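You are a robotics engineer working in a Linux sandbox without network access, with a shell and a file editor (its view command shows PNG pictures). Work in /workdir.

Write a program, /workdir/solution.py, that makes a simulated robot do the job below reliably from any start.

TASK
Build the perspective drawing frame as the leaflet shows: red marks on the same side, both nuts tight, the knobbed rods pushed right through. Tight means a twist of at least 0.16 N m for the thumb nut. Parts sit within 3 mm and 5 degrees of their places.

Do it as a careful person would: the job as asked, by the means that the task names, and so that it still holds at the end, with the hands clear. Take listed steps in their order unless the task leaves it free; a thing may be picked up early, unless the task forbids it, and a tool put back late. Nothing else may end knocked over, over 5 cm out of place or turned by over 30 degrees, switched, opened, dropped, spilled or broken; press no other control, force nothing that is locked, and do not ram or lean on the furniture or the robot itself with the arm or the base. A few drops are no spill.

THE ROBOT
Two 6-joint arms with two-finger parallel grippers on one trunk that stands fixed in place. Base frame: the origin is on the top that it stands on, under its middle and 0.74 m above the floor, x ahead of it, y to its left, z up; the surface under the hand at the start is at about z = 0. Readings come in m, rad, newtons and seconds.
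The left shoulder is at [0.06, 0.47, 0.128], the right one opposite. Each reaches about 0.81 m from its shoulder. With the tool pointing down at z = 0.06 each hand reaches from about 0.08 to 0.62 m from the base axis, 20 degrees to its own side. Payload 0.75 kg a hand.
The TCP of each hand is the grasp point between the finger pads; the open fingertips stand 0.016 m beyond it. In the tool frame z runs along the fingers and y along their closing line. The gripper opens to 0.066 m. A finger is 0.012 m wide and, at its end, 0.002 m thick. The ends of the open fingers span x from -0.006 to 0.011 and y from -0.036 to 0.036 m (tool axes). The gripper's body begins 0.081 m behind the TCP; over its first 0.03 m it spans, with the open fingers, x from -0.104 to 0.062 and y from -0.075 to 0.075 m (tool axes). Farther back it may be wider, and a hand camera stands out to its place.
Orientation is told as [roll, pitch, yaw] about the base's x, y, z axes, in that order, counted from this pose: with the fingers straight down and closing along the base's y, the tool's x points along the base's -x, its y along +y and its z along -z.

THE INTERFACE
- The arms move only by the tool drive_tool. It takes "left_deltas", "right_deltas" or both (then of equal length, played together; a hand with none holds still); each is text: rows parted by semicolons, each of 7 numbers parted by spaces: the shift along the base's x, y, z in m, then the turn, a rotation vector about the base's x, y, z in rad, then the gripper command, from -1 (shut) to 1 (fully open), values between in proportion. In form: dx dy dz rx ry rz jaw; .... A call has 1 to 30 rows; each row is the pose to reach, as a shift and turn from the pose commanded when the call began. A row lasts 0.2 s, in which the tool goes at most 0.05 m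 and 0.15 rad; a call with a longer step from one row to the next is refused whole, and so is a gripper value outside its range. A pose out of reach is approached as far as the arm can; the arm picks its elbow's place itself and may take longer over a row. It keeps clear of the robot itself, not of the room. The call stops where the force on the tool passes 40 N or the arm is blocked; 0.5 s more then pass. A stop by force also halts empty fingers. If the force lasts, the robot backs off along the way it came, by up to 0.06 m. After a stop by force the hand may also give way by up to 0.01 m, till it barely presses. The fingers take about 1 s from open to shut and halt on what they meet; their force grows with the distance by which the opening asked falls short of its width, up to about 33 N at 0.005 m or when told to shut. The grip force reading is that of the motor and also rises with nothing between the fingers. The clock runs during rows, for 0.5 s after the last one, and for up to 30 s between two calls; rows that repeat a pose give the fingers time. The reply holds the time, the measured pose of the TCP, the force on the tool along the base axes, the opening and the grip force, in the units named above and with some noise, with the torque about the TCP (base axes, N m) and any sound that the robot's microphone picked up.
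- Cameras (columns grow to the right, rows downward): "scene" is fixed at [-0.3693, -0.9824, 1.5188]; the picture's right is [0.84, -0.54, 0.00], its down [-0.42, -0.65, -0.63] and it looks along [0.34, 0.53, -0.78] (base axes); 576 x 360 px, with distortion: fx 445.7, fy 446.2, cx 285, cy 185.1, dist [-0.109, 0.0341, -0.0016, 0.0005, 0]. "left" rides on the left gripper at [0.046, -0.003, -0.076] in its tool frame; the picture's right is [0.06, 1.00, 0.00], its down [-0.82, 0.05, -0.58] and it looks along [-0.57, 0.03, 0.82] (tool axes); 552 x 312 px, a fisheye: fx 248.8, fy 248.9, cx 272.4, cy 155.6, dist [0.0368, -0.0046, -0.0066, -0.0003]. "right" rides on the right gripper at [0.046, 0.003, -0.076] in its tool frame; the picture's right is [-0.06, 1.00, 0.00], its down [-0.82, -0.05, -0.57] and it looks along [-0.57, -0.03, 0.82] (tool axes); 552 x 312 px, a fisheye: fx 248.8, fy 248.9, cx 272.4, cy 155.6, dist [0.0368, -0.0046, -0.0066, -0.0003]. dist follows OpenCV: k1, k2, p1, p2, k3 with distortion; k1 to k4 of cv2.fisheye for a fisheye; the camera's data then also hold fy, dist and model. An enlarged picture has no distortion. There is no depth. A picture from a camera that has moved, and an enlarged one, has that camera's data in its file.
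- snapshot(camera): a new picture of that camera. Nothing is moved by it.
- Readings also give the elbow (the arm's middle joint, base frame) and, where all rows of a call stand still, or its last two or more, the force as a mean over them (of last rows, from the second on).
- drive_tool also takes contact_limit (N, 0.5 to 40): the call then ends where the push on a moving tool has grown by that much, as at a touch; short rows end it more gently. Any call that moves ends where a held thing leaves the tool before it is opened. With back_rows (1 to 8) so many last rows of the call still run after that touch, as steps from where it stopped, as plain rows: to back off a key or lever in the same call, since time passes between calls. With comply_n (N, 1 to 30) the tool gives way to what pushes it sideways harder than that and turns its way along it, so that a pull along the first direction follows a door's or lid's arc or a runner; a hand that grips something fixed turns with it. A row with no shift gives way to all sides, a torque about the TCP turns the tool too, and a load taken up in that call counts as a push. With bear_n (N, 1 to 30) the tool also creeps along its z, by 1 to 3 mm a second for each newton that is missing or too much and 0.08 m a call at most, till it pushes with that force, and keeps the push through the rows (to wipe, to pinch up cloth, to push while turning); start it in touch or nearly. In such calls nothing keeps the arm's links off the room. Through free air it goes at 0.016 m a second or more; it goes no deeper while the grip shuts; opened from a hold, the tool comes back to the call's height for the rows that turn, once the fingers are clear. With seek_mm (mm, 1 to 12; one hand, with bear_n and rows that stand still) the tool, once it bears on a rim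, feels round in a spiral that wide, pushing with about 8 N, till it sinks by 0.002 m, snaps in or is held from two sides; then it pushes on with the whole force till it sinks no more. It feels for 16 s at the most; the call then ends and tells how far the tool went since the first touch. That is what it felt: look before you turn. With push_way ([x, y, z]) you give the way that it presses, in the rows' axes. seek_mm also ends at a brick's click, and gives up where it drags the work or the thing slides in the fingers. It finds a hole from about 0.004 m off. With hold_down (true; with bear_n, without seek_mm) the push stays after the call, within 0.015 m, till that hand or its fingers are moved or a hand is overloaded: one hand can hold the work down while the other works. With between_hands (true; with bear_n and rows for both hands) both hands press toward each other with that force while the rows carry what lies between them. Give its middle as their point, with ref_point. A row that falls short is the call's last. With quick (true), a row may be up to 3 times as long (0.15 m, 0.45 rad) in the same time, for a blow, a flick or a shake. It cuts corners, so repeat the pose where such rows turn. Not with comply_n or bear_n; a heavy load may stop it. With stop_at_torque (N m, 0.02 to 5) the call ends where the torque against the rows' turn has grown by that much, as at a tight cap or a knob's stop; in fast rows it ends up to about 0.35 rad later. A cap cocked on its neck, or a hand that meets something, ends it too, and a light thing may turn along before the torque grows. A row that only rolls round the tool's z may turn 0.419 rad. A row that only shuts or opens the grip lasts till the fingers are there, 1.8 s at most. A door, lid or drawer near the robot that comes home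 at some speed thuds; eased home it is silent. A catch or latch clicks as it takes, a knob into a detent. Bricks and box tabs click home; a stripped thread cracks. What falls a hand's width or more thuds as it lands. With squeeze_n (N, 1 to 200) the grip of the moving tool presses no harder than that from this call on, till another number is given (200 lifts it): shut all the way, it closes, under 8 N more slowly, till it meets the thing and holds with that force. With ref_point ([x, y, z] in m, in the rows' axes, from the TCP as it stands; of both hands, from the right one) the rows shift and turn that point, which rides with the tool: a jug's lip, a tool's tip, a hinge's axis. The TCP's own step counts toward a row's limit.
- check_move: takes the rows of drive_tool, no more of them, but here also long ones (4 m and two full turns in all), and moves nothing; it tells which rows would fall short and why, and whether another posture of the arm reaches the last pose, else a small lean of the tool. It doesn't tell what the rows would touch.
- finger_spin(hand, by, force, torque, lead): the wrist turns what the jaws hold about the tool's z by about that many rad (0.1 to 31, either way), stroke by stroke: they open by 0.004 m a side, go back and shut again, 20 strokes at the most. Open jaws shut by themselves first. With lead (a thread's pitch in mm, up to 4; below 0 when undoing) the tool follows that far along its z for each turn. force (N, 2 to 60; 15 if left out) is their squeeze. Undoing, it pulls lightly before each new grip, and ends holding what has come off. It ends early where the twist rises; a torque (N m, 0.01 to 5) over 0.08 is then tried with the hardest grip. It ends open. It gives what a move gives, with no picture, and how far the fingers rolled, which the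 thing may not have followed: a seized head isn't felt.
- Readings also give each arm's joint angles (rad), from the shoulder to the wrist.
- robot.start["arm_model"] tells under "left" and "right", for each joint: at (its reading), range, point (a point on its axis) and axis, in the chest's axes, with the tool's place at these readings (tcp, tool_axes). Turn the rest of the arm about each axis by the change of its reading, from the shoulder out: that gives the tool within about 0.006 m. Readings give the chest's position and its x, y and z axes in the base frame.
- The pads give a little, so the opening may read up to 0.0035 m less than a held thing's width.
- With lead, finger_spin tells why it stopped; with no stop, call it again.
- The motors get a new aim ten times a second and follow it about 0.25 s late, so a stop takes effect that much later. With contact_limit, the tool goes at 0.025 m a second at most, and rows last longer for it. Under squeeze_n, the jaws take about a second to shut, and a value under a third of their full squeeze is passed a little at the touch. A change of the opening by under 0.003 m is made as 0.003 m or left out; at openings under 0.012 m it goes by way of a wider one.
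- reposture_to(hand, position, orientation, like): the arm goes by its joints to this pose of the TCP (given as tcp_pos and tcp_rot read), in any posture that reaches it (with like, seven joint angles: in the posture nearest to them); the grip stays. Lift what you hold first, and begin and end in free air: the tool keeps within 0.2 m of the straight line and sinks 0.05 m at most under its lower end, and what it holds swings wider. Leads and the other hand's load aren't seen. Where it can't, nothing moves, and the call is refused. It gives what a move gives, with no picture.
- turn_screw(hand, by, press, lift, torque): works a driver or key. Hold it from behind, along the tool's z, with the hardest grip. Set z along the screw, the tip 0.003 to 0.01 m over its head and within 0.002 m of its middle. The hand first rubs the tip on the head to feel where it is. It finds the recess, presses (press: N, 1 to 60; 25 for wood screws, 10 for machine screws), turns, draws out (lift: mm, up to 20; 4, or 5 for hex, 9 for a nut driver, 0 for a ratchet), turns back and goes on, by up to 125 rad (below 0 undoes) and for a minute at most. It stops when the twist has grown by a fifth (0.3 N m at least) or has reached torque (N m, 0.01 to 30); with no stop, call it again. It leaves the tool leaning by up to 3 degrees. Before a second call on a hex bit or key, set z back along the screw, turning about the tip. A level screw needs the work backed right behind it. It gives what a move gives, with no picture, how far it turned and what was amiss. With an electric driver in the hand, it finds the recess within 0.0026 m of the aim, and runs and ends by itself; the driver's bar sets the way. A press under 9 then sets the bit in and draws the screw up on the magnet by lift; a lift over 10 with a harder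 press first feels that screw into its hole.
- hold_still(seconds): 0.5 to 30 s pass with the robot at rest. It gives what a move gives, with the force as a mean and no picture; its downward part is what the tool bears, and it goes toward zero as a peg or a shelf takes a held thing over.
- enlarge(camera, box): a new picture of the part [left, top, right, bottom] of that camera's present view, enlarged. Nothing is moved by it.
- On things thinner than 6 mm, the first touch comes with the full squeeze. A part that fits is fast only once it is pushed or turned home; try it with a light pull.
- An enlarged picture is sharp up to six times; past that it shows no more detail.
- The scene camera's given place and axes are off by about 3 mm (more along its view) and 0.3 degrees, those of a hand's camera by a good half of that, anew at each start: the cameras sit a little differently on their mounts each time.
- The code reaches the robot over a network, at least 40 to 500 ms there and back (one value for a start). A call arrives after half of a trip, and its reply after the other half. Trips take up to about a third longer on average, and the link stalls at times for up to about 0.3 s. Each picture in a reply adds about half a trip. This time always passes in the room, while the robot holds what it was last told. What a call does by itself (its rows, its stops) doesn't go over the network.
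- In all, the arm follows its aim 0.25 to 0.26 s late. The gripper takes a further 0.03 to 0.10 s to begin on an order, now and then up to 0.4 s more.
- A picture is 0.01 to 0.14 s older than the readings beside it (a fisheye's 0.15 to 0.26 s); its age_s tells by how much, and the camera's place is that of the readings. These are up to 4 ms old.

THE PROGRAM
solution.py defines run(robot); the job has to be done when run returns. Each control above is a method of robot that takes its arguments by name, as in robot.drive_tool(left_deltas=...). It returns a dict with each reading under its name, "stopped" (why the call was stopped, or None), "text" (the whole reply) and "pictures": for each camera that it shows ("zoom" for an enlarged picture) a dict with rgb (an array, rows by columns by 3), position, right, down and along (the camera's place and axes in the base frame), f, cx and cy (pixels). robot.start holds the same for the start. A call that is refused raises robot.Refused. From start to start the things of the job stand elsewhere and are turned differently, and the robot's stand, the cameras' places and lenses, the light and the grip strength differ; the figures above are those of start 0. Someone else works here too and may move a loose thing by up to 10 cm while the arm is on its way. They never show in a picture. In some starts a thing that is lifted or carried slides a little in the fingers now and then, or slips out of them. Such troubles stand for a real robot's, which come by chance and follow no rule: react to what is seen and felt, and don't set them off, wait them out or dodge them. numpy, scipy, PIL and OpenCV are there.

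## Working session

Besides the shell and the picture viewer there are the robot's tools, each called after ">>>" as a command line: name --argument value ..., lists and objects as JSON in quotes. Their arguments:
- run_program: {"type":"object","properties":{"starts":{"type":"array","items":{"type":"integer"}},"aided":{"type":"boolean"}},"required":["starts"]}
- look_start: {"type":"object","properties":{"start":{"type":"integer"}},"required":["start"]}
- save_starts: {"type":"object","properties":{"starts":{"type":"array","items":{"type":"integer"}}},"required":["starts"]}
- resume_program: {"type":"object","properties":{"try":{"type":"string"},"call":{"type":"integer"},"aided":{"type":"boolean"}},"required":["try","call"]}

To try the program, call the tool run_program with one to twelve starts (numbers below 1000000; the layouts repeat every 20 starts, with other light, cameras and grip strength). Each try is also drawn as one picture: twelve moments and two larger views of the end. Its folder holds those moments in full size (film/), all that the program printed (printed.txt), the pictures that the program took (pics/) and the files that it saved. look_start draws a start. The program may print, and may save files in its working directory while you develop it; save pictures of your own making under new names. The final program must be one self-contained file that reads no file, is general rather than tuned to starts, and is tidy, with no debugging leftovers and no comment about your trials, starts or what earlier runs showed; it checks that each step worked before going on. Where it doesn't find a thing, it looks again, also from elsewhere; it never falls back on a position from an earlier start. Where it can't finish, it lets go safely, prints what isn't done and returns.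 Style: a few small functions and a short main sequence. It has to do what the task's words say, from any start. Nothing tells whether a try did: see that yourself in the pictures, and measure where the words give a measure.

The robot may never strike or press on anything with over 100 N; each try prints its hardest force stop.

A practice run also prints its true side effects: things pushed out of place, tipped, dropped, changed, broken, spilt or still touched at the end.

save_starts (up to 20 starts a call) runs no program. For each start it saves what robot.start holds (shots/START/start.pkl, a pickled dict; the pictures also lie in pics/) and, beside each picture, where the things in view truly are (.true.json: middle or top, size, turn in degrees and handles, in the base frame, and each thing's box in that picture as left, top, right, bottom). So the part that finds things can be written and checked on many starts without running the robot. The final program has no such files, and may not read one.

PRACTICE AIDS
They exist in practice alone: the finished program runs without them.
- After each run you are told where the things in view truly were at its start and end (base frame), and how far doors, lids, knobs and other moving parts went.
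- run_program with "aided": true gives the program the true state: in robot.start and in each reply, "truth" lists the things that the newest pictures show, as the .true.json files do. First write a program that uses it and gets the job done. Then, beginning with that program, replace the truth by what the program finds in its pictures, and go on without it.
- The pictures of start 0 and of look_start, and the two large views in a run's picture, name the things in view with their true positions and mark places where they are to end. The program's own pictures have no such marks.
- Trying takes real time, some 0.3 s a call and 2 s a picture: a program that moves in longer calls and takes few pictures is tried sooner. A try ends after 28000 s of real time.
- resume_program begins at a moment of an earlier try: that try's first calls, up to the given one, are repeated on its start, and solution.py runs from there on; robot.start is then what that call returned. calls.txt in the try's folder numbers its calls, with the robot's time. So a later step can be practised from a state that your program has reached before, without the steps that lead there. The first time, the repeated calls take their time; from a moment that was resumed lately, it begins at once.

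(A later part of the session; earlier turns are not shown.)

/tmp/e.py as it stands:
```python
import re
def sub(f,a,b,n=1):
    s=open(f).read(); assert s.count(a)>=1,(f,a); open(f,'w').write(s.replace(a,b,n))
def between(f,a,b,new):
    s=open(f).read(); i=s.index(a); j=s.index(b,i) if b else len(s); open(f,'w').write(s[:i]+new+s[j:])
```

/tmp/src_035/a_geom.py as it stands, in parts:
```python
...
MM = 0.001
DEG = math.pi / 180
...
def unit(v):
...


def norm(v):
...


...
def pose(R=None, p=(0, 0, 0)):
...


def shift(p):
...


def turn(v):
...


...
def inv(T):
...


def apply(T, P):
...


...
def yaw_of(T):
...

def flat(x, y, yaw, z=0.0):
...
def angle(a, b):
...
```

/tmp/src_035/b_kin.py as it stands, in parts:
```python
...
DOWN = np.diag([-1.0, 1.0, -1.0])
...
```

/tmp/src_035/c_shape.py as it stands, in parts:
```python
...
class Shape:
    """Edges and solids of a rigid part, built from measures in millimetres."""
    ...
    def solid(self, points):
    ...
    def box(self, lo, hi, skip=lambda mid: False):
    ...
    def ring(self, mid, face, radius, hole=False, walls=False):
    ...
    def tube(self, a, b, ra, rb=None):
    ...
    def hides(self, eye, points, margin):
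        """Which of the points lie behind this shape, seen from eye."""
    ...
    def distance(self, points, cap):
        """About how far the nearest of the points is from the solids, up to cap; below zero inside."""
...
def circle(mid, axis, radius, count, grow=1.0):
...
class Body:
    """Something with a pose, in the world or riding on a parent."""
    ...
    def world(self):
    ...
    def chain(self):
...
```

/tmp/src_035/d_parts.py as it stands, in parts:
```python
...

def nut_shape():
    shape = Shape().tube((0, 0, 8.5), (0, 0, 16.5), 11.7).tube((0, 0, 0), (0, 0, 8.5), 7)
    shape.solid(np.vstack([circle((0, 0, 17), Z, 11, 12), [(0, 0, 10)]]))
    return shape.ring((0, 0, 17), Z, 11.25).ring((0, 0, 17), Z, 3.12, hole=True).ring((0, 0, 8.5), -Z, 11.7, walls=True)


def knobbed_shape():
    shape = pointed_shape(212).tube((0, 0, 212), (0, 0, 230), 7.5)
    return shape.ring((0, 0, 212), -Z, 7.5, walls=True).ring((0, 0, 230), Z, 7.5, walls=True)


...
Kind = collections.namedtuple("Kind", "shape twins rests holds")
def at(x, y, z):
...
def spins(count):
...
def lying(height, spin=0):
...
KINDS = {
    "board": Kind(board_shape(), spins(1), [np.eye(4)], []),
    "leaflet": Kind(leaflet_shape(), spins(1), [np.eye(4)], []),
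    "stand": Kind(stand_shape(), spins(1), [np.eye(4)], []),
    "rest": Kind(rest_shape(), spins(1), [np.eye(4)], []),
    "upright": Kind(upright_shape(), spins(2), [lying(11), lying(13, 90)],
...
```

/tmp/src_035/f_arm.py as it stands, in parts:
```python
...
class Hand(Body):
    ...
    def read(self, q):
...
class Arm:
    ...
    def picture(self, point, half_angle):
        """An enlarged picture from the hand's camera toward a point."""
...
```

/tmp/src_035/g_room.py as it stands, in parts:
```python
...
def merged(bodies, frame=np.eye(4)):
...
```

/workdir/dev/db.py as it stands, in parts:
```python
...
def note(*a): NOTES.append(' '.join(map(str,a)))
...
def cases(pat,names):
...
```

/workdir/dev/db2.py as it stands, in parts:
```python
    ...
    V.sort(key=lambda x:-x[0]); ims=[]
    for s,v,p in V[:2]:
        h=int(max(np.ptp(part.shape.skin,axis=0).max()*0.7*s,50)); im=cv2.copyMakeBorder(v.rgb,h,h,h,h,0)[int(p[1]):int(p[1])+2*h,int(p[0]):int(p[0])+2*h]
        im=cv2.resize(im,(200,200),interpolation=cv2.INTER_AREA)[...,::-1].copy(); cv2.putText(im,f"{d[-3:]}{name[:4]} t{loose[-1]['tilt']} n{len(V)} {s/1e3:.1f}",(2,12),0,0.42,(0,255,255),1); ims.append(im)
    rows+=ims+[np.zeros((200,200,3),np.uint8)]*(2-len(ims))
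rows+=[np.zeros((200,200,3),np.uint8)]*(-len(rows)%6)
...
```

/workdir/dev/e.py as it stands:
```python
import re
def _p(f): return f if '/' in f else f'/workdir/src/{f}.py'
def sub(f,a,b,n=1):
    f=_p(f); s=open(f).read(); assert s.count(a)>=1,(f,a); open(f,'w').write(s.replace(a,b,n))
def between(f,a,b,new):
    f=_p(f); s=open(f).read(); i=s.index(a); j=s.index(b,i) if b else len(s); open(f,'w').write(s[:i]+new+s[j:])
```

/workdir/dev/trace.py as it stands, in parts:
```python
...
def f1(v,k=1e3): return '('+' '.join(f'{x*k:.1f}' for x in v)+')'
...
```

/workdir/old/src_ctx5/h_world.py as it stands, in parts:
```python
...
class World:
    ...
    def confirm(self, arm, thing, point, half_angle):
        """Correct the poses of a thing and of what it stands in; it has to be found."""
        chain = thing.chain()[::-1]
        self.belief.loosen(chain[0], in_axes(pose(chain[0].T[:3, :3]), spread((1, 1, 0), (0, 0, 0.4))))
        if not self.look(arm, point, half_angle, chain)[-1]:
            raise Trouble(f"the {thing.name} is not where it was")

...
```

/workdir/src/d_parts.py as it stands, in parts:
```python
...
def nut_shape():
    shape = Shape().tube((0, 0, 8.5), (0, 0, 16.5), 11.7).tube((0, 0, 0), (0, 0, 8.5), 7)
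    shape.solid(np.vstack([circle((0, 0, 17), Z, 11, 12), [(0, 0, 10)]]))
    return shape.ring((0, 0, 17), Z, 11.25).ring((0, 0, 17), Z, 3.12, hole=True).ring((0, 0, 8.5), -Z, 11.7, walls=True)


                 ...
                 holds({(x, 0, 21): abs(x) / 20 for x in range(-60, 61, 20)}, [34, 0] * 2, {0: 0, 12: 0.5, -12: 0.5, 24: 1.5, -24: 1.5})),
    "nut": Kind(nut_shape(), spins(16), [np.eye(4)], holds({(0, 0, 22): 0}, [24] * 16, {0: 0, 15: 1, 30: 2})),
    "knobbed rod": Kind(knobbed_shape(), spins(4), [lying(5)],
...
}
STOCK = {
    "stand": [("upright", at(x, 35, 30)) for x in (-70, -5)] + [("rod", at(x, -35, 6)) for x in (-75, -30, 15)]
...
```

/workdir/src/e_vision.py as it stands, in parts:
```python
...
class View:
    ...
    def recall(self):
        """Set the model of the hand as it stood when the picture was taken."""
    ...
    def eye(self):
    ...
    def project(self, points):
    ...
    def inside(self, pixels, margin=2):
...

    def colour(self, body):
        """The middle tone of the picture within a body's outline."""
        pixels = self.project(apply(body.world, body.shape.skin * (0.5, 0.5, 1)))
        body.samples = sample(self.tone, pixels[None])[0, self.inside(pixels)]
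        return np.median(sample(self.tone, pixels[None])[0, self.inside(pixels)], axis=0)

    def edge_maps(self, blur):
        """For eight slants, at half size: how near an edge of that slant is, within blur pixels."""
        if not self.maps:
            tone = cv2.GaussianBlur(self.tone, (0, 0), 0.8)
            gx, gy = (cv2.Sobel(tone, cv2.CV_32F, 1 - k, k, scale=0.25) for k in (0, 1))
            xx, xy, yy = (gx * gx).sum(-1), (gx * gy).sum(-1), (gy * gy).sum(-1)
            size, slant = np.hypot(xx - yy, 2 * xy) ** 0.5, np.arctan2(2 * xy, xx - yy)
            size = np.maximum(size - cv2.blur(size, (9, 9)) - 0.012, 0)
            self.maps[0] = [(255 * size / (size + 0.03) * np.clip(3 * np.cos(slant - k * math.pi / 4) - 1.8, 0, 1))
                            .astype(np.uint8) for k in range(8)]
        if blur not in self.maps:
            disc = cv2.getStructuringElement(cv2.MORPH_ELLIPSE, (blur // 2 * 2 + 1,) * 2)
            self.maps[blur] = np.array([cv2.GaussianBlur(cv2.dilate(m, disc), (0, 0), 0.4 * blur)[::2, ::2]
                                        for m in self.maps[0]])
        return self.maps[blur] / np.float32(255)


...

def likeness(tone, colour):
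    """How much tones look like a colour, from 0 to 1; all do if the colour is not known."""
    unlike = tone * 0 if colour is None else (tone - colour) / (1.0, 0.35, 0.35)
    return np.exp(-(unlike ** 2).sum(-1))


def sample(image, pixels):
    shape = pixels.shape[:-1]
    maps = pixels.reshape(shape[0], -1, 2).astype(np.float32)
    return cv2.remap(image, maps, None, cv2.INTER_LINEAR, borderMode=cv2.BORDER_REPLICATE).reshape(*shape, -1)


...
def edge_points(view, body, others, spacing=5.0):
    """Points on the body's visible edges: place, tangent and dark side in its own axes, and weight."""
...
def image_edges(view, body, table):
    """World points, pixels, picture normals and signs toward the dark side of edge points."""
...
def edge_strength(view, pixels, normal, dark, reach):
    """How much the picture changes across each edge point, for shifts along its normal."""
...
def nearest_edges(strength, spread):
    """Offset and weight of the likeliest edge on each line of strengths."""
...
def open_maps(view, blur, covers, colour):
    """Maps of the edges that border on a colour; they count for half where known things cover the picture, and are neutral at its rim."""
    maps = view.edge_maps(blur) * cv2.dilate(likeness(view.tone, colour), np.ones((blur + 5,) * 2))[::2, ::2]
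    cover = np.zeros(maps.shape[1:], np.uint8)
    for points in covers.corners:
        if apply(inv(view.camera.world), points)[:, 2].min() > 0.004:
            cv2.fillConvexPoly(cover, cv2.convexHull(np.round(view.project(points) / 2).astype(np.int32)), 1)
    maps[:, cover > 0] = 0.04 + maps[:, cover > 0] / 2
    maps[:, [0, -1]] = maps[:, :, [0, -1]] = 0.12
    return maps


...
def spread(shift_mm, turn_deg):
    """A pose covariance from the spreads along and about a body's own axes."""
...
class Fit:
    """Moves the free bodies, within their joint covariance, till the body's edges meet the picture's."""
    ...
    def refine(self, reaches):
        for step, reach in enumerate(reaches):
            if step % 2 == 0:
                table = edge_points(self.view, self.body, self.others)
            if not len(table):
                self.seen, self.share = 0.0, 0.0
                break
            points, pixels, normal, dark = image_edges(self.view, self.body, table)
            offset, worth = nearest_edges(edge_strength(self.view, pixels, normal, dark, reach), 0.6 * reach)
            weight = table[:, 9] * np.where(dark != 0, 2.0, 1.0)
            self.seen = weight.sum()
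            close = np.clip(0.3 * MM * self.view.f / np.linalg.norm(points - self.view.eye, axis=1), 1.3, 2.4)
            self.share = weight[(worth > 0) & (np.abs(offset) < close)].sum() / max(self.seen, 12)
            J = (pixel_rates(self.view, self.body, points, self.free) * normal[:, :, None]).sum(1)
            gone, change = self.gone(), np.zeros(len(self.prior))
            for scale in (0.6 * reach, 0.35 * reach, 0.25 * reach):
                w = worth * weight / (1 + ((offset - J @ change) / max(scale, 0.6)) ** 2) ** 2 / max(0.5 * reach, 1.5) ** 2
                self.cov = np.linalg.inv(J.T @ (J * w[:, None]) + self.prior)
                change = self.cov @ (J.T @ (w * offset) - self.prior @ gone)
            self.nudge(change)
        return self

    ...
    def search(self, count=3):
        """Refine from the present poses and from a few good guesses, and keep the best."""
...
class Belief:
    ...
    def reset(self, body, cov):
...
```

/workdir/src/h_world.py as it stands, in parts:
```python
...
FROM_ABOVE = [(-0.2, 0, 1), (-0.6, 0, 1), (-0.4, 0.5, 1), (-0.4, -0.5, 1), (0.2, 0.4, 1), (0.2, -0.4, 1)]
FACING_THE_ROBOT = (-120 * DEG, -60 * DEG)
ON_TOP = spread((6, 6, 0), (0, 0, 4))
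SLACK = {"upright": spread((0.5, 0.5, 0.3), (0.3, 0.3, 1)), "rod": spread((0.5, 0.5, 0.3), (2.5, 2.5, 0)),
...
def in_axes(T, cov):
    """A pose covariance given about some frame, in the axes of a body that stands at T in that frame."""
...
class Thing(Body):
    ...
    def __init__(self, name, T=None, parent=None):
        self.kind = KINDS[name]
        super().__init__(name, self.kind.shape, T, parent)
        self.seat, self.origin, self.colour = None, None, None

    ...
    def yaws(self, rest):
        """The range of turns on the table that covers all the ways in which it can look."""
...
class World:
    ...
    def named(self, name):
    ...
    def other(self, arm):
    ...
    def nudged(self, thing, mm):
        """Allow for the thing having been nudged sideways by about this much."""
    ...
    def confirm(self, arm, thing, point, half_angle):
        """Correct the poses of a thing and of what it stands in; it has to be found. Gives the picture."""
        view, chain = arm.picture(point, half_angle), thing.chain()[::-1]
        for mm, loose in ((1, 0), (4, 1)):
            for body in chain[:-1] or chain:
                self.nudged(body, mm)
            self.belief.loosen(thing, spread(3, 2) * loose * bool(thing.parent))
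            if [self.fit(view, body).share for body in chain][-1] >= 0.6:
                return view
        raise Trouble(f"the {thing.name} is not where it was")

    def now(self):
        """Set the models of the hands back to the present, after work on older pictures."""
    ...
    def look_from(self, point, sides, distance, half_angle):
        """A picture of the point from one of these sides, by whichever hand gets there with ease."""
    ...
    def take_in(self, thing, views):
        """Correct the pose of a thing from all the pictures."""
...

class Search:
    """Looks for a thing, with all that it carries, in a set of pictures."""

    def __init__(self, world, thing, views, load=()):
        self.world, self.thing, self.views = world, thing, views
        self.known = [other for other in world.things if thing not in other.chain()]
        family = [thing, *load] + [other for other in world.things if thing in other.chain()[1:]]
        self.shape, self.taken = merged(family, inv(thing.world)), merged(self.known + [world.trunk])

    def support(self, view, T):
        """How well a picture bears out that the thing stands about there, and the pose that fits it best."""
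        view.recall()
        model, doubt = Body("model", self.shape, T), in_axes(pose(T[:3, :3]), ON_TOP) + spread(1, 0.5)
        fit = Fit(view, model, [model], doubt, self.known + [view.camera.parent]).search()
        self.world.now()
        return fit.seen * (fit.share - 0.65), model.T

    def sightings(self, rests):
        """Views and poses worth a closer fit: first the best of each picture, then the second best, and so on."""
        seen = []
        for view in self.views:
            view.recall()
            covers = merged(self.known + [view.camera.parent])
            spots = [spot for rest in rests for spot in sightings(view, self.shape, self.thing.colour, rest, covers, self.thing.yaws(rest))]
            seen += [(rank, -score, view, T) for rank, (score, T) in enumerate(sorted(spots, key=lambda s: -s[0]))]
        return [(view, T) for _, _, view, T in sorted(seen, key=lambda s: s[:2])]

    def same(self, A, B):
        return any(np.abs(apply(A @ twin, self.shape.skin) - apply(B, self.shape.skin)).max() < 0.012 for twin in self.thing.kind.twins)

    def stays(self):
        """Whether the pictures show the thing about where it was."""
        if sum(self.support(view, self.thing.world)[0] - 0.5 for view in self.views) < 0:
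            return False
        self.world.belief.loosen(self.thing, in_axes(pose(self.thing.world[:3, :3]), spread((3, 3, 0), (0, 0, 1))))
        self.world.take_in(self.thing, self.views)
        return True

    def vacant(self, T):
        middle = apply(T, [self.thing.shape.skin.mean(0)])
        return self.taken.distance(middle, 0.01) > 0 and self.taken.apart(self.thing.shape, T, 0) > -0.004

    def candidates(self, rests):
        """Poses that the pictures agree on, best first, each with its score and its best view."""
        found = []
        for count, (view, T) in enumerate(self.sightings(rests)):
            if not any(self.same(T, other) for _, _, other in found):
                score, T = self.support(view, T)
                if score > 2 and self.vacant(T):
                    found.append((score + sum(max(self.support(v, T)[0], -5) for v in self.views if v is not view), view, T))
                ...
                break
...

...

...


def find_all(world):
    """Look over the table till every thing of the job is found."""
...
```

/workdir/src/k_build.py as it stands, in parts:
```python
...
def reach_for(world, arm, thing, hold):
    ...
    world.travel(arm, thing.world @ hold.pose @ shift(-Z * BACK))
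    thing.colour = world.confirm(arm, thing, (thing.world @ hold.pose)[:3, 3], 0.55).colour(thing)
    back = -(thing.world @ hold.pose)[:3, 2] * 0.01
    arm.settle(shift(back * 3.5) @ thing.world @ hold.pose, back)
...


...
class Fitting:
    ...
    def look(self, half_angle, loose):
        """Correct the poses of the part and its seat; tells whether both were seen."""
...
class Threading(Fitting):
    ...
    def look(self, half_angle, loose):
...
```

View /workdir/v/a.png

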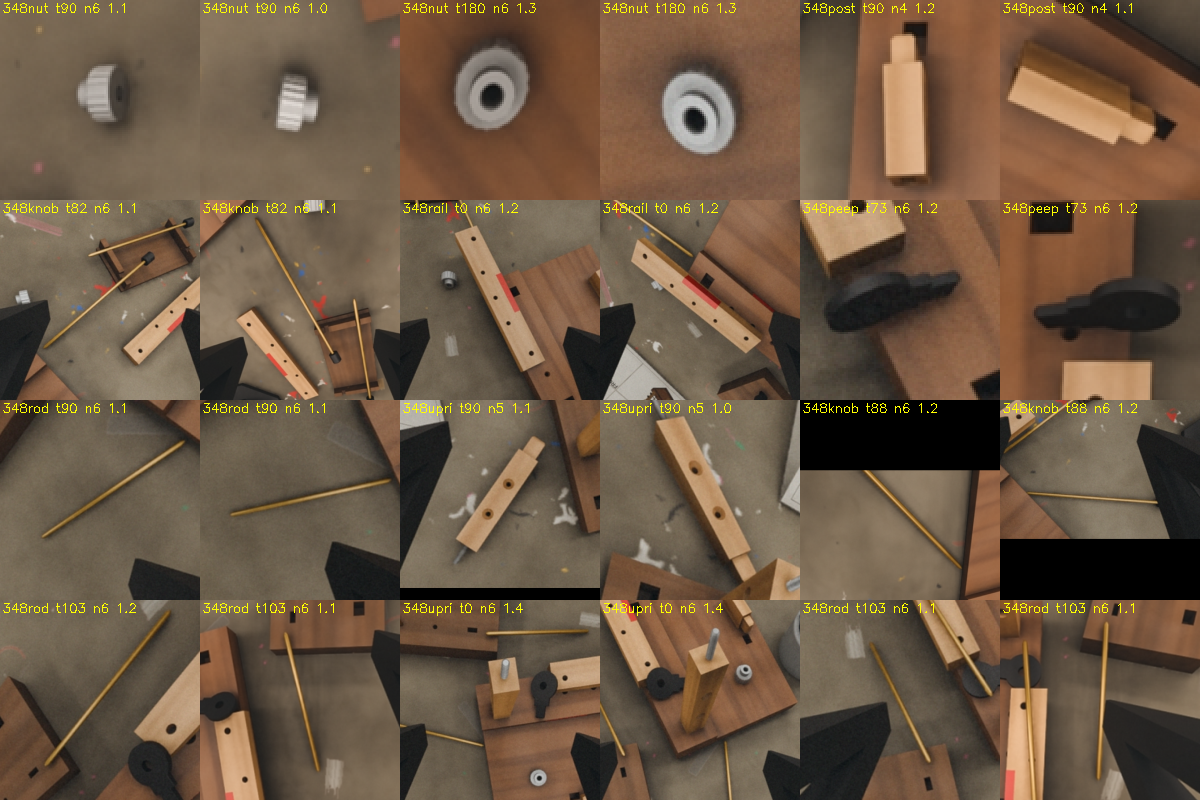

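```bash
cd /workdir; python3 - <<'E'
exec(open('/workdir/dev/e.py').read())
sub('h_world','''has to be found. Gives the picture."""''','''has to be found."""''')
sub('h_world','''                return view
''','''                return
''')
sub('k_build','''    thing.colour = world.confirm(arm, thing, (thing.world @ hold.pose)[:3, 3], 0.55).colour(thing)
''','''    world.confirm(arm, thing, (thing.world @ hold.pose)[:3, 3], 0.55)
''')
between('e_vision','    def colour(self, body):','    def edge_maps(self, blur):','')
between('e_vision','def likeness(','def sample(','''def likeness(view, colour, reach):
    """For each pixel, from 0 to 1: how much like the colour the picture is within reach of it."""
    unlike = view.tone * 0 if colour is None else (view.tone - np.float32(colour)) / np.float32([0.8, 0.28, 0.28])
    return cv2.dilate(np.exp(-(unlike ** 2).sum(-1)), np.ones((2 * reach + 1,) * 2))


''')
sub('e_vision',"cv2.dilate(likeness(view.tone, colour), np.ones((blur + 5,) * 2))[::2, ::2]","likeness(view, colour, blur // 2 + 2)[::2, ::2]")
sub('h_world','self.seat, self.origin, self.colour = None, None, None','self.seat, self.origin = None, None')
sub('h_world','self.thing.colour, rest','COLOURS.get(self.thing.name), rest')
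sub('d_parts','''STOCK = {''','''LANDINGS = {"upright": [at(0, 0, 24)], "rod": [at(0, 0, 6)], "peep sight": [at(0, 0, 14)],
            "nut": [at(0, 0, 17) @ pose(DOWN), at(0, 0, 6) @ turn(Y * 56 * DEG)]}
BEECH, BRASS, STEEL, BLACK = (4.85, 0.57, 0.47), (4.8, 0.5, 0.7), (5.1, 0.05, 0.03), (3.85, 0.05, 0.03)
COLOURS = {"upright": BEECH, "rail": BEECH, "post": BEECH, "rod": BRASS, "knobbed rod": BRASS, "nut": STEEL, "peep sight": BLACK}
STOCK = {''')
sub('d_parts','Kind(nut_shape(), spins(16), [np.eye(4)],','Kind(nut_shape(), spins(16), [np.eye(4), lying(11.7)],')
sub('d_parts','''    return shape.ring((0, 0, 17), Z, 11.25)''','''    shape.ring((0, 0, 0), -Z, 7).ring((0, 0, 0), -Z, 3.12, hole=True)
    return shape.ring((0, 0, 17), Z, 11.25)''')
sub('h_world','''ON_TOP = spread((6, 6, 0), (0, 0, 4))''','''ON_TOP, LEANING = spread((6, 6, 0), (0, 0, 4)), spread((6, 6, 10), (7, 7, 4))''')
between('h_world','class Search:','def find_all(','''class Search:
    """Looks for a thing, with all that it carries, in a set of pictures."""

    def __init__(self, world, thing, views, load=()):
        self.world, self.thing, self.views, self.colour = world, thing, views, COLOURS.get(thing.name)
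        self.known = [other for other in world.things if thing not in other.chain()]
        family = [thing, *load] + [other for other in world.things if thing in other.chain()[1:]]
        self.shape, self.taken = merged(family, inv(thing.world)), merged(self.known + [world.trunk])
        self.middle = thing.shape.skin.mean(0)

    def doubt(self, T, spread):
        """A covariance about the middle of the thing, along the table's axes, in the thing's own terms."""
        return in_axes(pose(T[:3, :3]) @ shift(-self.middle), spread)

    def support(self, view, T, doubt=ON_TOP):
        """How well a picture bears out that the thing stands about there, and the pose that fits it best."""
        view.recall()
        model = Body("model", self.shape, T)
        fit = Fit(view, model, [model], self.doubt(T, doubt) + spread(1, 0.5), self.known + [view.camera.parent]).search()
        like = sample(likeness(view, self.colour, 3), fit.pixels[None]).mean() if fit.seen else 0
        self.world.now()
        return fit.seen * (fit.share * min(0.5 + like, 1) - 0.65), model.T

    def sightings(self, rests):
        """Views and poses worth a closer fit: first the best of each picture, then the second best, and so on."""
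        seen = []
        for view in self.views:
            view.recall()
            covers = merged(self.known + [view.camera.parent])
            spots = [spot for rest in rests for spot in sightings(view, self.shape, self.colour, rest, covers, self.thing.yaws(rest))]
            seen += [(rank, -score, view, T) for rank, (score, T) in enumerate(sorted(spots, key=lambda s: -s[0]))]
        return [(view, T) for _, _, view, T in sorted(seen, key=lambda s: s[:2])]

    def same(self, A, B):
        return any(np.abs(apply(A @ twin, self.shape.skin) - apply(B, self.shape.skin)).max() < 0.012 for twin in self.thing.kind.twins)

    def settle(self, T, doubt, views):
        """Take it that the thing stands about at this pose, and correct that from the pictures."""
        self.thing.T, self.thing.parent = T, None
        self.world.belief.reset(self.thing, self.doubt(T, doubt))
        self.world.take_in(self.thing, views)

    def stays(self):
        """Whether the pictures show the thing about where it was."""
        if sum(self.support(view, self.thing.world)[0] - 0.5 for view in self.views) < 0:
            return False
        self.world.nudged(self.thing, 3)
        self.world.take_in(self.thing, self.views)
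        return True

    def vacant(self, T):
        core = apply(T, 0.6 * self.thing.shape.skin + 0.4 * self.middle)
        return self.taken.distance(apply(T, [self.middle]), 0.01) > 0 and self.taken.distance(core, 0) > -0.004

    def candidates(self, rests, doubt):
        """Poses that the pictures agree on, best first, each with its score and its best view."""
        found = []
        for count, (view, T) in enumerate(self.sightings(rests)):
            if not any(self.same(T, other) for _, _, other in found):
                score, T = self.support(view, T, doubt)
                if score > 2 and self.vacant(T):
                    found.append((score + sum(max(self.support(v, T, doubt)[0], -5) for v in self.views if v is not view), view, T))
            if count >= 2 * len(self.views) * (doubt is LEANING) + len(self.views) and any(score > 15 for score, _, _ in found):
                break
        note('   found', self.thing.name, [(round(f[0]), f1(f[2][:3, 3])) for f in found])
        return sorted(found, key=lambda f: -f[0])

    def closer(self, T):
        """A closer picture of the thing, if it stands at this pose."""
        middle = apply(T, self.middle)
        sides = [side for side in FROM_ABOVE if not self.taken.hides(middle + 0.3 * unit(side), middle + [0.008 * Z], 0.005)]
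        return self.world.look_from(middle, sides or FROM_ABOVE, 0.28, 0.3)

    def finds(self, rests, doubt=ON_TOP):
        """Place the thing where the pictures show it to rest; a faint sighting has to stand a closer look."""
        for score, view, T in self.candidates(rests, doubt)[:4]:
            if score < 60:
                view = self.closer(T)
                close, T = self.support(view, T, doubt)
                note('closer', self.thing.name, f1(T[:3, 3]), round(close))
                score = close + np.clip(score, 0, 16)
            if score > 10:
                rest = max(rests, key=lambda rest: rest[2, :3] @ T[2, :3] - abs(rest[2, 3] - T[2, 3]))
                level = flat(*T[:2, 3], yaw_of(T @ inv(rest))) @ rest
                self.settle(level if doubt is ON_TOP else T, doubt, dict.fromkeys([view] + self.views))
                return True
        return False


''')
sub('e_vision','''            self.seen = weight.sum()
''','''            self.seen, self.pixels = weight.sum(), pixels
''')
E
cat > dev/db1.py <<'E'
exec(open('/workdir/dev/db.py').read())
for d,name,w,views,part,loose,mid in cases(sys.argv[1],sys.argv[2:]):
    if not loose: continue
    t0=time.time(); s=Search(w,part,views); B=[t for n,kw,r in ST['L'].log[:views[-1].call] for t in r.get('truth') or [] if 'board' in t['name']][-1]
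    bias=apply(w.named('board')[0].world,(0,0,0.0185))-B['centre']
    st=s.stays(); C=[] if st else s.candidates([shift(Z*h)@r for r in part.kind.rests+LANDINGS.get(name,[]) for h in (0,37*MM)],LEANING)[:3]
    def err(T):
        t=min(loose,key=lambda t:norm(mid(T)-t['centre'])); e=mid(T)-t['centre']-bias
        return f"({' '.join(f'{x*1e3:.0f}' for x in e)})t{angle(T[:3,2],Z)/DEG:.0f}/{t['tilt']}" if norm(e)<0.03 else 'X'
    if C: s.settle(C[0][2],LEANING,dict.fromkeys([C[0][1]]+views))
    print(d[-3:],name[:4],'stays' if st else '',err(part.world),'<',*[f"{c[0]:.0f}:"+err(c[2]).split(')')[-1].split('/')[0] for c in C],'|',*[f"z{t['centre'][2]*1e3:.0f}t{t['tilt']}" for t in loose[-1:]],f'{time.time()-t0:.0f}s',flush=True)
E
cat > dev/par.sh <<'E'
#!/bin/bash
# par.sh script 'args1' 'args2': two at once
cd /workdir/dev; export OMP_NUM_THREADS=1 OPENBLAS_NUM_THREADS=1
eval timeout ${T:-570} python3 $1 $2 > /tmp/o1 2>&1 &
eval timeout ${T:-570} python3 $1 $3 > /tmp/o2 2>&1; wait; cat /tmp/o1 /tmp/o2
E
chmod +x dev/par.sh; dev/par.sh db1.py 037_start348 037_start354
```

```text
348 nut  X < 3:X -6:X -12:X | z11t90 32s
348 nut  (-0 1 -0)t177/180 < 60:t178 | z34t180 23s
348 post  (3 -1 3)t89/90 < 59:t89 49:t93 14:t86 | z36t90 14s
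348 knob  (-0 -3 -2)t82/82 < 124:t90 123:t87 115:t88 | z18t82 14s
348 rail  (-0 -1 1)t1/0 < 330:t1 72:t1 | z45t0 7s
348 peep  (15 2 -10)t0/73 < 31:t1 2:X -18:X | z51t73 12s
348 rod  (-1 -2 0)t90/90 < 46:t89 42:t91 23:X | z2t90 11s
348 upri  (-4 3 -2)t90/90 < 121:t90 51:t90 12:X | z11t90 15s
348 knob  (0 0 0)t89/88 < 88:t89 71:t88 64:t91 | z6t88 12s
348 rod  (-2 -3 -5)t77/103 < 67:t91 63:t89 60:t89 | z19t103 11s
348 upri  (2 -0 -1)t0/0 < 174:t0 -15:t2 | z97t0 21s
348 rod  (6 -3 -10)t92/90 < 70:t92 51:t89 39:t90 | z19t103 14s
354 nut  (0 -1 -1)t177/180 < 46:t177 | z9t180 24s
354 nut  (5 -1 -1)t176/180 < 29:t177 1:t1 -3:t179 | z9t180 21s
354 post  (9 -6 3)t90/90 < 94:t90 34:t89 -1:X | z8t90 18s
354 knob  (1 -3 6)t85/84 < 128:t88 120:X 111:t87 | z14t84 13s
354 rail  (-0 0 4)t20/159 < 111:t19 99:t2 96:t6 | z19t159 13s
354 peep  X < 4:X 4:X 3:X | z47t50 13s
354 rod  (4 -3 -6)t93/102 < 60:t90 57:t91 55:t90 | z85t2 11s
354 upri  (8 -3 3)t90/90 < 113:t91 49:t88 23:t90 | z90t0 13s
354 knob  (-5 -1 -3)t98/99 < 125:t89 121:t95 113:t87 | z5t88 14s
354 rod  (4 1 0)t89/90 < 62:t90 60:t89 46:t90 | z85t2 10s
354 upri  (5 -0 -1)t0/0 < 189:t1 | z97t0 18s
354 rod  (6 0 1)t91/90 < 32:t89 29:t91 26:t90 | z92t4 12s
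```

```bash
cd /workdir; cat > dev/db4.py <<'E'
exec(open('/workdir/dev/db.py').read())
for d,name,w,views,part,loose,mid in list(cases(sys.argv[1],[sys.argv[2]]))[int(sys.argv[3]):][:1]:
    s=Search(w,part,views); C=s.candidates([shift(Z*h)@r for r in part.kind.rests+LANDINGS.get(name,[]) for h in (0,37*MM)],LEANING)[:3]
    print([(t['centre'],t['tilt']) for t in loose])
    for c in C[:2]:
        print('cand',round(c[0]),f1(mid(c[2])),[f"{sc:.0f}/t{angle(T[:3,2],Z)/DEG:.0f}" for sc,T in (s.support(v,c[2],LEANING) for v in views)])
        part.T,part.parent=c[2],None
        for k in range(2):
            w.belief.reset(part,s.doubt(part.T,LEANING)); out=[]
            for v in dict.fromkeys([c[1]]+views):
                f=w.fit(v,part,0.7); sd=np.sqrt(np.diag(w.belief.cov[w.belief.slots[part],w.belief.slots[part]]))
                out.append(f"{f.share:.2f}x{f.seen:.0f} z{mid(part.T)[2]*1e3:.0f}t{angle(part.T[:3,2],Z)/DEG:.0f}±{sd[4]/DEG:.1f}")
            print('  ',*out,sep=' | ')
E
dev/par.sh db4.py "037_start348 rod 2" "037_start354 rod 0"
```

```text
[([0.194, 0.194, 0.002], 90), ([0.278, -0.002, 0.055], 90), ([0.341, 0.042, 0.019], 103)]
cand 70 (290.1 -8.0 38.0) ['18/t93', '-0/t92', '0/t94', '21/t93', '23/t93', '10/t90']
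   | 0.93x66 z38t92±4.6 | 0.92x52 z36t92±3.7 | 0.55x49 z36t92±3.7 | 0.67x35 z36t92±3.7 | 0.94x66 z38t92±1.5 | 0.98x30 z44t92±1.2
   | 0.95x82 z43t92±4.5 | 0.88x78 z43t91±1.9 | 0.49x58 z43t91±1.9 | 0.41x57 z43t91±1.9 | 0.89x70 z43t92±1.1 | 0.98x30 z44t92±1.0
cand 51 (354.0 40.1 2.0) ['8/t90', '-0/t89', '3/t87', '18/t86', '12/t92', '7/t90']
   | 0.80x61 z4t90±5.3 | 0.00x0 z4t90±5.3 | 0.55x53 z4t90±5.3 | 0.72x59 z-1t82±3.1 | 0.90x39 z-3t79±1.8 | 0.66x41 z-3t79±1.8
   | 0.82x62 z-1t81±5.1 | 0.00x0 z-1t81±5.1 | 0.75x49 z4t77±2.5 | 0.91x62 z0t77±2.1 | 0.90x42 z-0t76±1.1 | 0.66x41 z-0t76±1.1
[([0.306, 0.297, 0.018], 102), ([0.393, 0.277, 0.085], 2), ([0.388, 0.232, 0.085], 2)]
cand 60 (312.8 293.4 3.1) ['23/t90', '33/t90', '-0/t90', '-0/t90', '5/t93', '-2/t90']
   | 0.98x73 z3t90±6.7 | 0.93x104 z6t91±6.5 | 0.00x0 z6t91±6.5 | 0.00x0 z6t91±6.5 | 0.74x38 z11t93±2.4 | 0.40x20 z11t93±2.4
   | 0.94x73 z11t94±6.9 | 0.90x102 z12t93±6.7 | 0.00x0 z12t93±6.7 | 0.95x22 z7t95±2.3 | 0.65x40 z7t95±2.3 | 0.69x18 z7t95±2.3
cand 57 (321.3 294.3 2.5) ['23/t90', '31/t91', '-0/t91', '5/t90', '3/t89', '1/t90']
   | 0.97x70 z-0t90±6.7 | 0.97x96 z3t90±6.5 | 0.00x0 z3t90±6.5 | 1.00x14 z4t89±3.7 | 0.56x47 z4t89±3.7 | 0.55x17 z4t89±3.7
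   | 0.99x71 z4t89±6.5 | 0.95x97 z6t89±6.3 | 0.00x0 z6t89±6.3 | 1.00x18 z5t87±2.8 | 0.53x49 z5t87±2.8 | 0.66x16 z5t87±2.8
```

```bash
cd /workdir; cat > dev/db5.py <<'E'
exec(open('/workdir/dev/db.py').read())
rows=[]
for pat,k in (('037_start348',0),('037_start347',0),('037_start343',0)):
  for d,name,w,views,part,loose,mid in list(cases(pat,['nut']))[k:][:1]:
    t=[t for t in loose if t['tilt']>30][0]; s=Search(w,part,views); c=np.array(t['centre']); best=[]
    R=lying(11.7) if t['tilt']>80 else LANDINGS['nut'][1]
    for yaw in range(0,360,20):
        T=flat(0,0,yaw*DEG)@R; T[:2,3]+=(c-mid(T))[:2]; r=[s.support(v,T,spread((3,3,2),(4,4,8))) for v in views]; best.append((sum(x[0] for x in r),r))
    sc,r=max(best,key=lambda b:b[0]); print(pat,t['tilt'],t['centre'],[round(x[0]) for x in r]); n=0
    for v,(sc,T) in zip(views,r):
        v.recall(); p=v.project(mid(T))
        if not v.inside(p,25) or n==5: continue
        n+=1; K=5; x0,y0=int(p[0])-24,int(p[1])-24; im=cv2.resize(v.rgb[y0:y0+48,x0:x0+48,::-1],None,fx=K,fy=K,interpolation=cv2.INTER_CUBIC); b=Body('b',part.shape,T); e=edge_points(v,b,[],2.0)
        for q in (v.project(apply(T,e[:,:3]))-(x0,y0)+0.5)*K: cv2.circle(im,(int(q[0]),int(q[1])),1,(0,0,255),-1)
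        rows.append(im)
    rows+=[rows[0]*0]*(-len(rows)%5)
cv2.imwrite('/workdir/v/a.png',np.vstack([np.hstack(rows[k:k+5]) for k in range(0,len(rows),5)]))
E
cd dev; OMP_NUM_THREADS=1 python3 db5.py
```

```text
037_start348 90 [0.352, -0.137, 0.011] [2, 3, -4, 5, -2, -2]
037_start347 90 [0.451, -0.054, 0.011] [-2, -7, -3, -4, -2, 0]
037_start343 55 [0.263, -0.122, 0.01] [4, 7, -1, 9, 1, 0]
```

View /workdir/v/a.png

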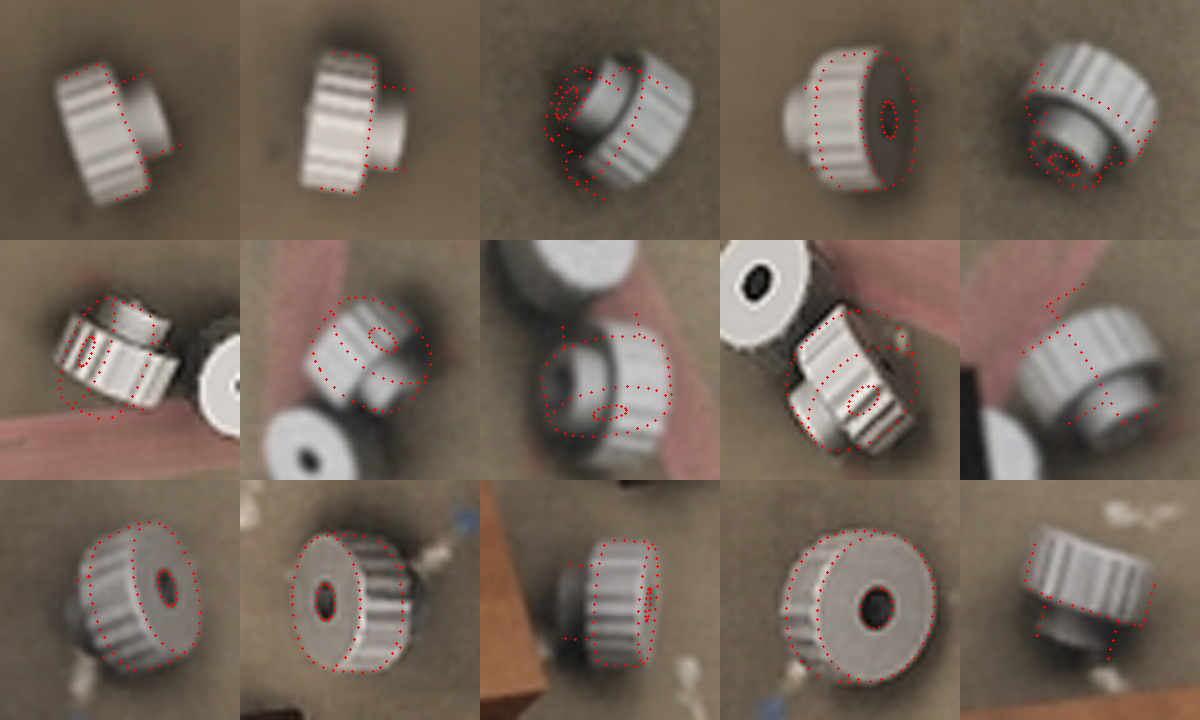

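```bash
cd /workdir; cat > dev/db6.py <<'E'
exec(open('/workdir/dev/db.py').read())
def ns(h,rc,rk,rt):
    shape=Shape().tube((0,0,h),(0,0,16.5),rk).tube((0,0,0),(0,0,h),rc)
    shape.solid(np.vstack([circle((0,0,17),Z,11,12),[(0,0,10)]]))
    shape.ring((0,0,0),-Z,rc,walls=True).ring((0,0,0),-Z,3.12,hole=True)
    return shape.ring((0,0,17),Z,rt,walls=True).ring((0,0,17),Z,3.12,hole=True).ring((0,0,h),-Z,rk,walls=True)
IT=[]
for d,name,w,views,part,loose,mid in cases('037',['nut']):
    for t in loose[-1:]:
        s=Search(w,part,views); s.shape=ns(7,6,11.7,11.25); c=np.array(t['centre']); R=turn(Y*t['tilt']*DEG); best=[]
        for yaw in range(0,360,30 if 0<t['tilt']<180 else 360):
            T=flat(0,0,yaw*DEG)@R; T[:3,3]+=c-mid(T); r=[s.support(v,T,spread((3,3,2),(4,4,10))) for v in views]; best.append((sum(x[0] for x in r),r))
        sc,r=max(best,key=lambda b:b[0]); print(d[-3:],t['tilt'],[round(x[0]) for x in r],flush=True)
        IT+=[(t['tilt'],v,T) for v,(sc,T) in zip(views,r) if sc>3]
def score(*a):
    sh=ns(*a) if a else KINDS['nut'].shape; R={}
    for tl,v,T in IT:
        v.recall(); m=Body('m',sh,T); f=Fit(v,m,[m],spread(1,2),[v.camera.parent]).refine((3,2,2)); tb=edge_points(v,m,[v.camera.parent],2.0); _,px,n,dk=image_edges(v,m,tb); off,wo=nearest_edges(edge_strength(v,px,n,dk,3),1.5)
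        R.setdefault(0 if tl==0 else 180 if tl==180 else 90,[]).append(((wo>0)*np.exp(-(off/0.7)**2)).mean())
    print(a,{k:round(float(np.mean(v)),3) for k,v in sorted(R.items())},flush=True)
score()
for a in [(7,6,11.7,11.25),(6,6,11.7,11.25),(8,6,11.7,11.25),(7,5.5,11.7,11.25),(7,6.5,11.7,11.25),(7,7,11.7,11.25),(7,6,11.3,11.25),(7,6,12.1,11.25),(7,6,11.7,11.6)]: score(*a)
E
cd dev; OMP_NUM_THREADS=1 timeout 570 python3 db6.py
```

```text
342 0 [6, 11, 3, 10, 1, 10]
342 0 [2, 0, 15, 2, 0]
343 55 [10, 10, 4, 9, 0, 0]
343 0 [10, 11, 11, 11, 8, 10]
344 180 [8, 4, 9, 9, 8, 0]
344 0 [5, 9, 12, 11, 3, 11]
347 90 [-1, 3, 1, -1, -2, -6]
348 90 [5, 4, -3, 5, -2, -4]
348 180 [0, 4, 8, 6, 9, 5]
354 180 [0, 11, 8, 9, 11, 2]
354 180 [-1, 4, -12, 0, 11, 0]
355 180 [0, 8, 0, 0, -1, 13]
() {0: 0.567, 90: 0.443, 180: 0.594}
(7, 6, 11.7, 11.25) {0: 0.637, 90: 0.632, 180: 0.583}
(6, 6, 11.7, 11.25) {0: 0.611, 90: 0.571, 180: 0.653}
(8, 6, 11.7, 11.25) {0: 0.601, 90: 0.547, 180: 0.48}
(7, 5.5, 11.7, 11.25) {0: 0.637, 90: 0.632, 180: 0.565}
(7, 6.5, 11.7, 11.25) {0: 0.637, 90: 0.627, 180: 0.655}
(7, 7, 11.7, 11.25) {0: 0.633, 90: 0.621, 180: 0.681}
(7, 6, 11.3, 11.25) {0: 0.619, 90: 0.599, 180: 0.568}
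(7, 6, 12.1, 11.25) {0: 0.595, 90: 0.589, 180: 0.473}
(7, 6, 11.7, 11.6) {0: 0.768, 90: 0.617, 180: 0.608}
```

```bash
cd /workdir; python3 - <<'E'
exec(open('/workdir/dev/e.py').read())
between('d_parts','def nut_shape():','def knobbed_shape','''def nut_shape():
    shape = Shape().tube((0, 0, 6.8), (0, 0, 17), 11.7).tube((0, 0, 0), (0, 0, 6.8), 6.8)
    for z, face, radius in ((0, -Z, 6.8), (17, Z, 11.45)):
        shape.ring((0, 0, z), face, radius, walls=True).ring((0, 0, z), face, 3.12, hole=True)
    return shape.ring((0, 0, 6.8), -Z, 11.7, walls=True)


''')
sub('d_parts','at(0, 0, 6) @ turn(Y * 56 * DEG)','at(0, 0, 5.6) @ turn(Y * 55 * DEG)')
sub('h_world','spread((6, 6, 10), (7, 7, 4))','spread((6, 6, 10), (9, 9, 4))')
sub('/workdir/dev/db1.py',"    if C: s.settle(C[0][2],LEANING,dict.fromkeys([C[0][1]]+views))","    if C: s.settle(C[0][2],LEANING,dict.fromkeys([C[0][1]]+views)); s.settle(part.T,LEANING,views)")
E
grep -n "solid(np.vstack(\[circle((0, 0, 17)" /tmp/src_035/d_parts.py | cut -c1-80; dev/par.sh db1.py "037_start34[237] nut post rail 'peep sight'" "037_start3[45][458] nut post rail 'peep sight'"
```

```text
51:    shape.solid(np.vstack([circle((0, 0, 17), Z, 11, 12), [(0, 0, 10)]]))
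342 nut  (-2 -2 -1)t4/0 < 58:t1 | z40t0 25s
342 nut  (-3 2 1)t4/0 < 37:t1 37:t2 28:t178 | z40t0 22s
342 post  (3 2 1)t1/0 < 41:t3 -3:X -12:X | z42t0 21s
342 rail  (1 -3 4)t8/8 < 288:t9 282:t10 281:t8 | z22t8 13s
342 peep  X < | z38t75 11s
343 nut  (2 1 2)t57/55 < 37:t56 21:t55 -8:t1 | z10t55 29s
343 nut  (0 -1 1)t4/0 < 57:t1 26:t54 12:X | z34t0 26s
343 post  (-1 1 1)t0/0 < 85:t1 3:X -0:X | z42t0 18s
343 rail  (0 1 1)t3/2 < 302:t3 56:t3 | z47t2 9s
343 peep  X < -13:X -14:X -14:X | z41t80 14s
347 nut  (1 1 -1)t3/0 < 21:t0 -3:X -15:X | z11t90 27s
347 post  (-2 0 -1)t0/0 < 89:t0 -13:X | z31t0 21s
347 rail  (-1 1 1)t1/0 < 302:t0 50:t0 -1:X | z45t0 9s
344 nut  (-1 -1 -3)t179/180 < 45:t180 16:t1 4:X | z9t180 25s
344 nut  (-1 -0 -4)t6/0 < 61:t1 59:t1 26:t180 | z40t0 25s
344 post  (0 3 -0)t1/0 < 78:t1 -17:X | z56t0 21s
344 rail  (-4 -1 -1)t7/7 < 349:t7 349:t8 348:t7 | z36t7 14s
344 peep  (3 -1 -3)t89/90 < 33:t92 | z3t90 10s
348 nut  (0 0 -1)t90/90 < 32:t89 | z11t90 25s
348 nut  (1 1 -0)t179/180 < 64:t180 11:t2 -7:X | z34t180 25s
348 post  (3 -0 3)t90/90 < 57:t89 51:t94 19:t86 | z36t90 14s
348 rail  (-1 -1 4)t2/0 < 329:t1 73:t1 | z45t0 9s
348 peep  (15 2 -10)t1/73 < 32:t1 | z51t73 12s
354 nut  (-0 -1 -2)t179/180 < 45:t180 | z9t180 24s
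354 nut  (6 -2 -1)t179/180 < 32:t179 12:t179 -3:t2 | z9t180 24s
354 post  (9 -6 3)t90/90 < 85:t90 34:t89 -3:X | z8t90 19s
354 rail  (-5 -0 3)t20/159 < 99:t10 95:t9 66:t6 | z19t159 12s
354 peep  X < 4:X 3:X -12:X | z47t50 14s
355 nut  (-2 -3 0)t179/180 < 25:t179 | z34t180 25s
355 peep  X < | z18t62 10s
```

```bash
cd /workdir/dev; sed -i 's/for s,v,p in V\[:2\]/for s,v,p in V[:3]/; s/\*(2-len(ims))/*(3-len(ims))/' db2.py; python3 db2.py 037 'peep sight'
```

```text
(no output)
```

View /workdir/v/a.png

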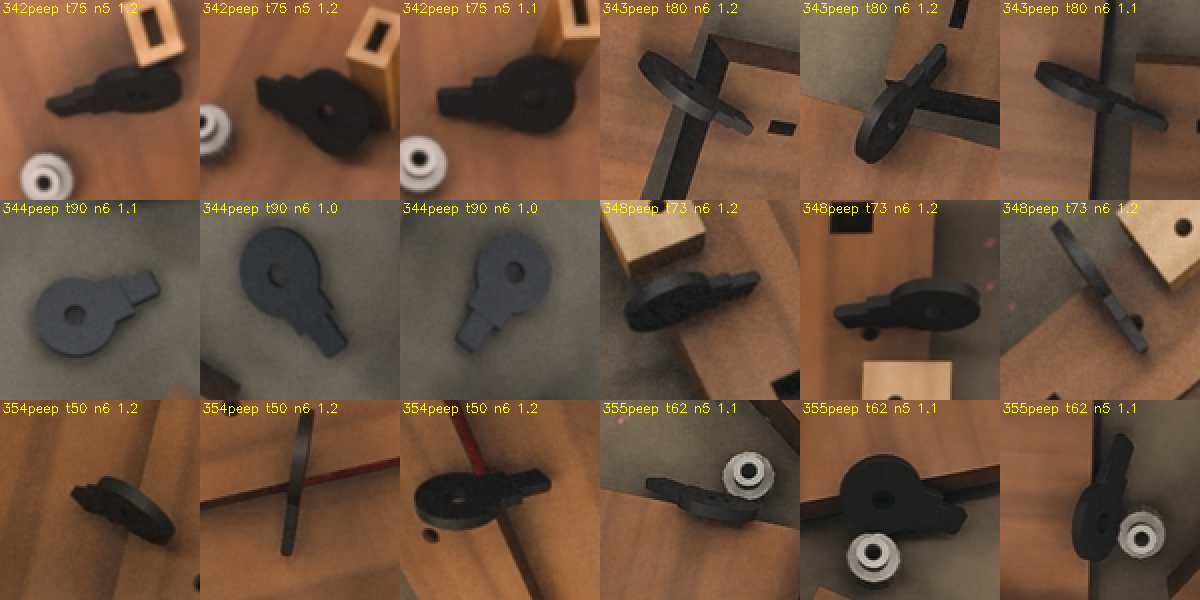

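```bash
cd /workdir; cat > dev/db6.py <<'E'
exec(open('/workdir/dev/db.py').read())
def ns(w,h,r):
    shape=Shape().box((-6,-2.5,0),(6,2.5,h),lambda m:m[2]==h).box((-w,-2.5,h),(w,2.5,24.5),lambda m:m[2]==24.5 or (m[0],m[2])==(0,h))
    shape.solid(np.vstack([circle((0,y,40),Y,18,16) for y in (-2.5,2.5)]))
    for s in (-1,1): shape.ring((0,2.5*s,40),Y*s,18,walls=True).ring((0,2.5*s,40),Y*s,r)
    return shape
IT=[]
for pat in ('037_start344','036_start341','036_start349','036_start353','036_start352'):
  for d,name,w,views,part,loose,mid in cases(pat,['peep sight']):
    for t in loose[-1:]:
        s=Search(w,part,views); c=np.array(t['centre']); R=lying(0,90); best=[]
        for yaw in range(0,360,20):
            T=flat(0,0,yaw*DEG)@R; T[:3,3]+=c-mid(T); r=[s.support(v,T,spread((4,4,1),(0,0,8))) for v in views if v.recall() or v.inside(v.project(c),30)]; best.append((sum(x[0] for x in r),r))
        sc,r=max(best,key=lambda b:b[0]); print(d[-3:],t['tilt'],[round(x[0]) for x in r],flush=True)
        IT+=[(v,T) for v,(sc,T) in zip([v for v in views if v.recall() or v.inside(v.project(c),30)],r) if sc>2]
def score(*a):
    sh=ns(*a) if a else KINDS['peep sight'].shape; R=[]
    for v,T in IT:
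        v.recall(); m=Body('m',sh,T); f=Fit(v,m,[m],spread(1,2),[v.camera.parent]).refine((3,2,2)); tb=edge_points(v,m,[v.camera.parent],2.0); _,px,n,dk=image_edges(v,m,tb); off,wo=nearest_edges(edge_strength(v,px,n,dk,3),1.5)
        R.append(((wo>0)*np.exp(-(off/0.7)**2)).mean())
    print(a,round(float(np.mean(R)),3),end='; ',flush=True)
score()
for a in [(9.5,16,4.8),(9,16,4.8),(10,16,4.8),(8.5,16,4.8),(9.5,15,4.8),(9.5,14,4.8),(9.5,17,4.8),(9.5,16,4.4),(9.5,16,4),(9.5,16,5.2)]: score(*a)
E
cd dev; OMP_NUM_THREADS=1 timeout 570 python3 db6.py
```

```text
344 90 [7, 5, 0, 5, 7, 7]
341 90 [-1, 0, -1]
349 90 [-6, -6, 4, 0, 0]
353 90 [-2, 3, 1, -1]
352 90 [-2, 7, 0, 3]
() 0.526; (9.5, 16, 4.8) 0.615; (9, 16, 4.8) 0.587; (10, 16, 4.8) 0.621; (8.5, 16, 4.8) 0.569; (9.5, 15, 4.8) 0.616; (9.5, 14, 4.8) 0.613; (9.5, 17, 4.8) 0.61; (9.5, 16, 4.4) 0.591; (9.5, 16, 4) 0.564; (9.5, 16, 5.2) 0.59; 
```

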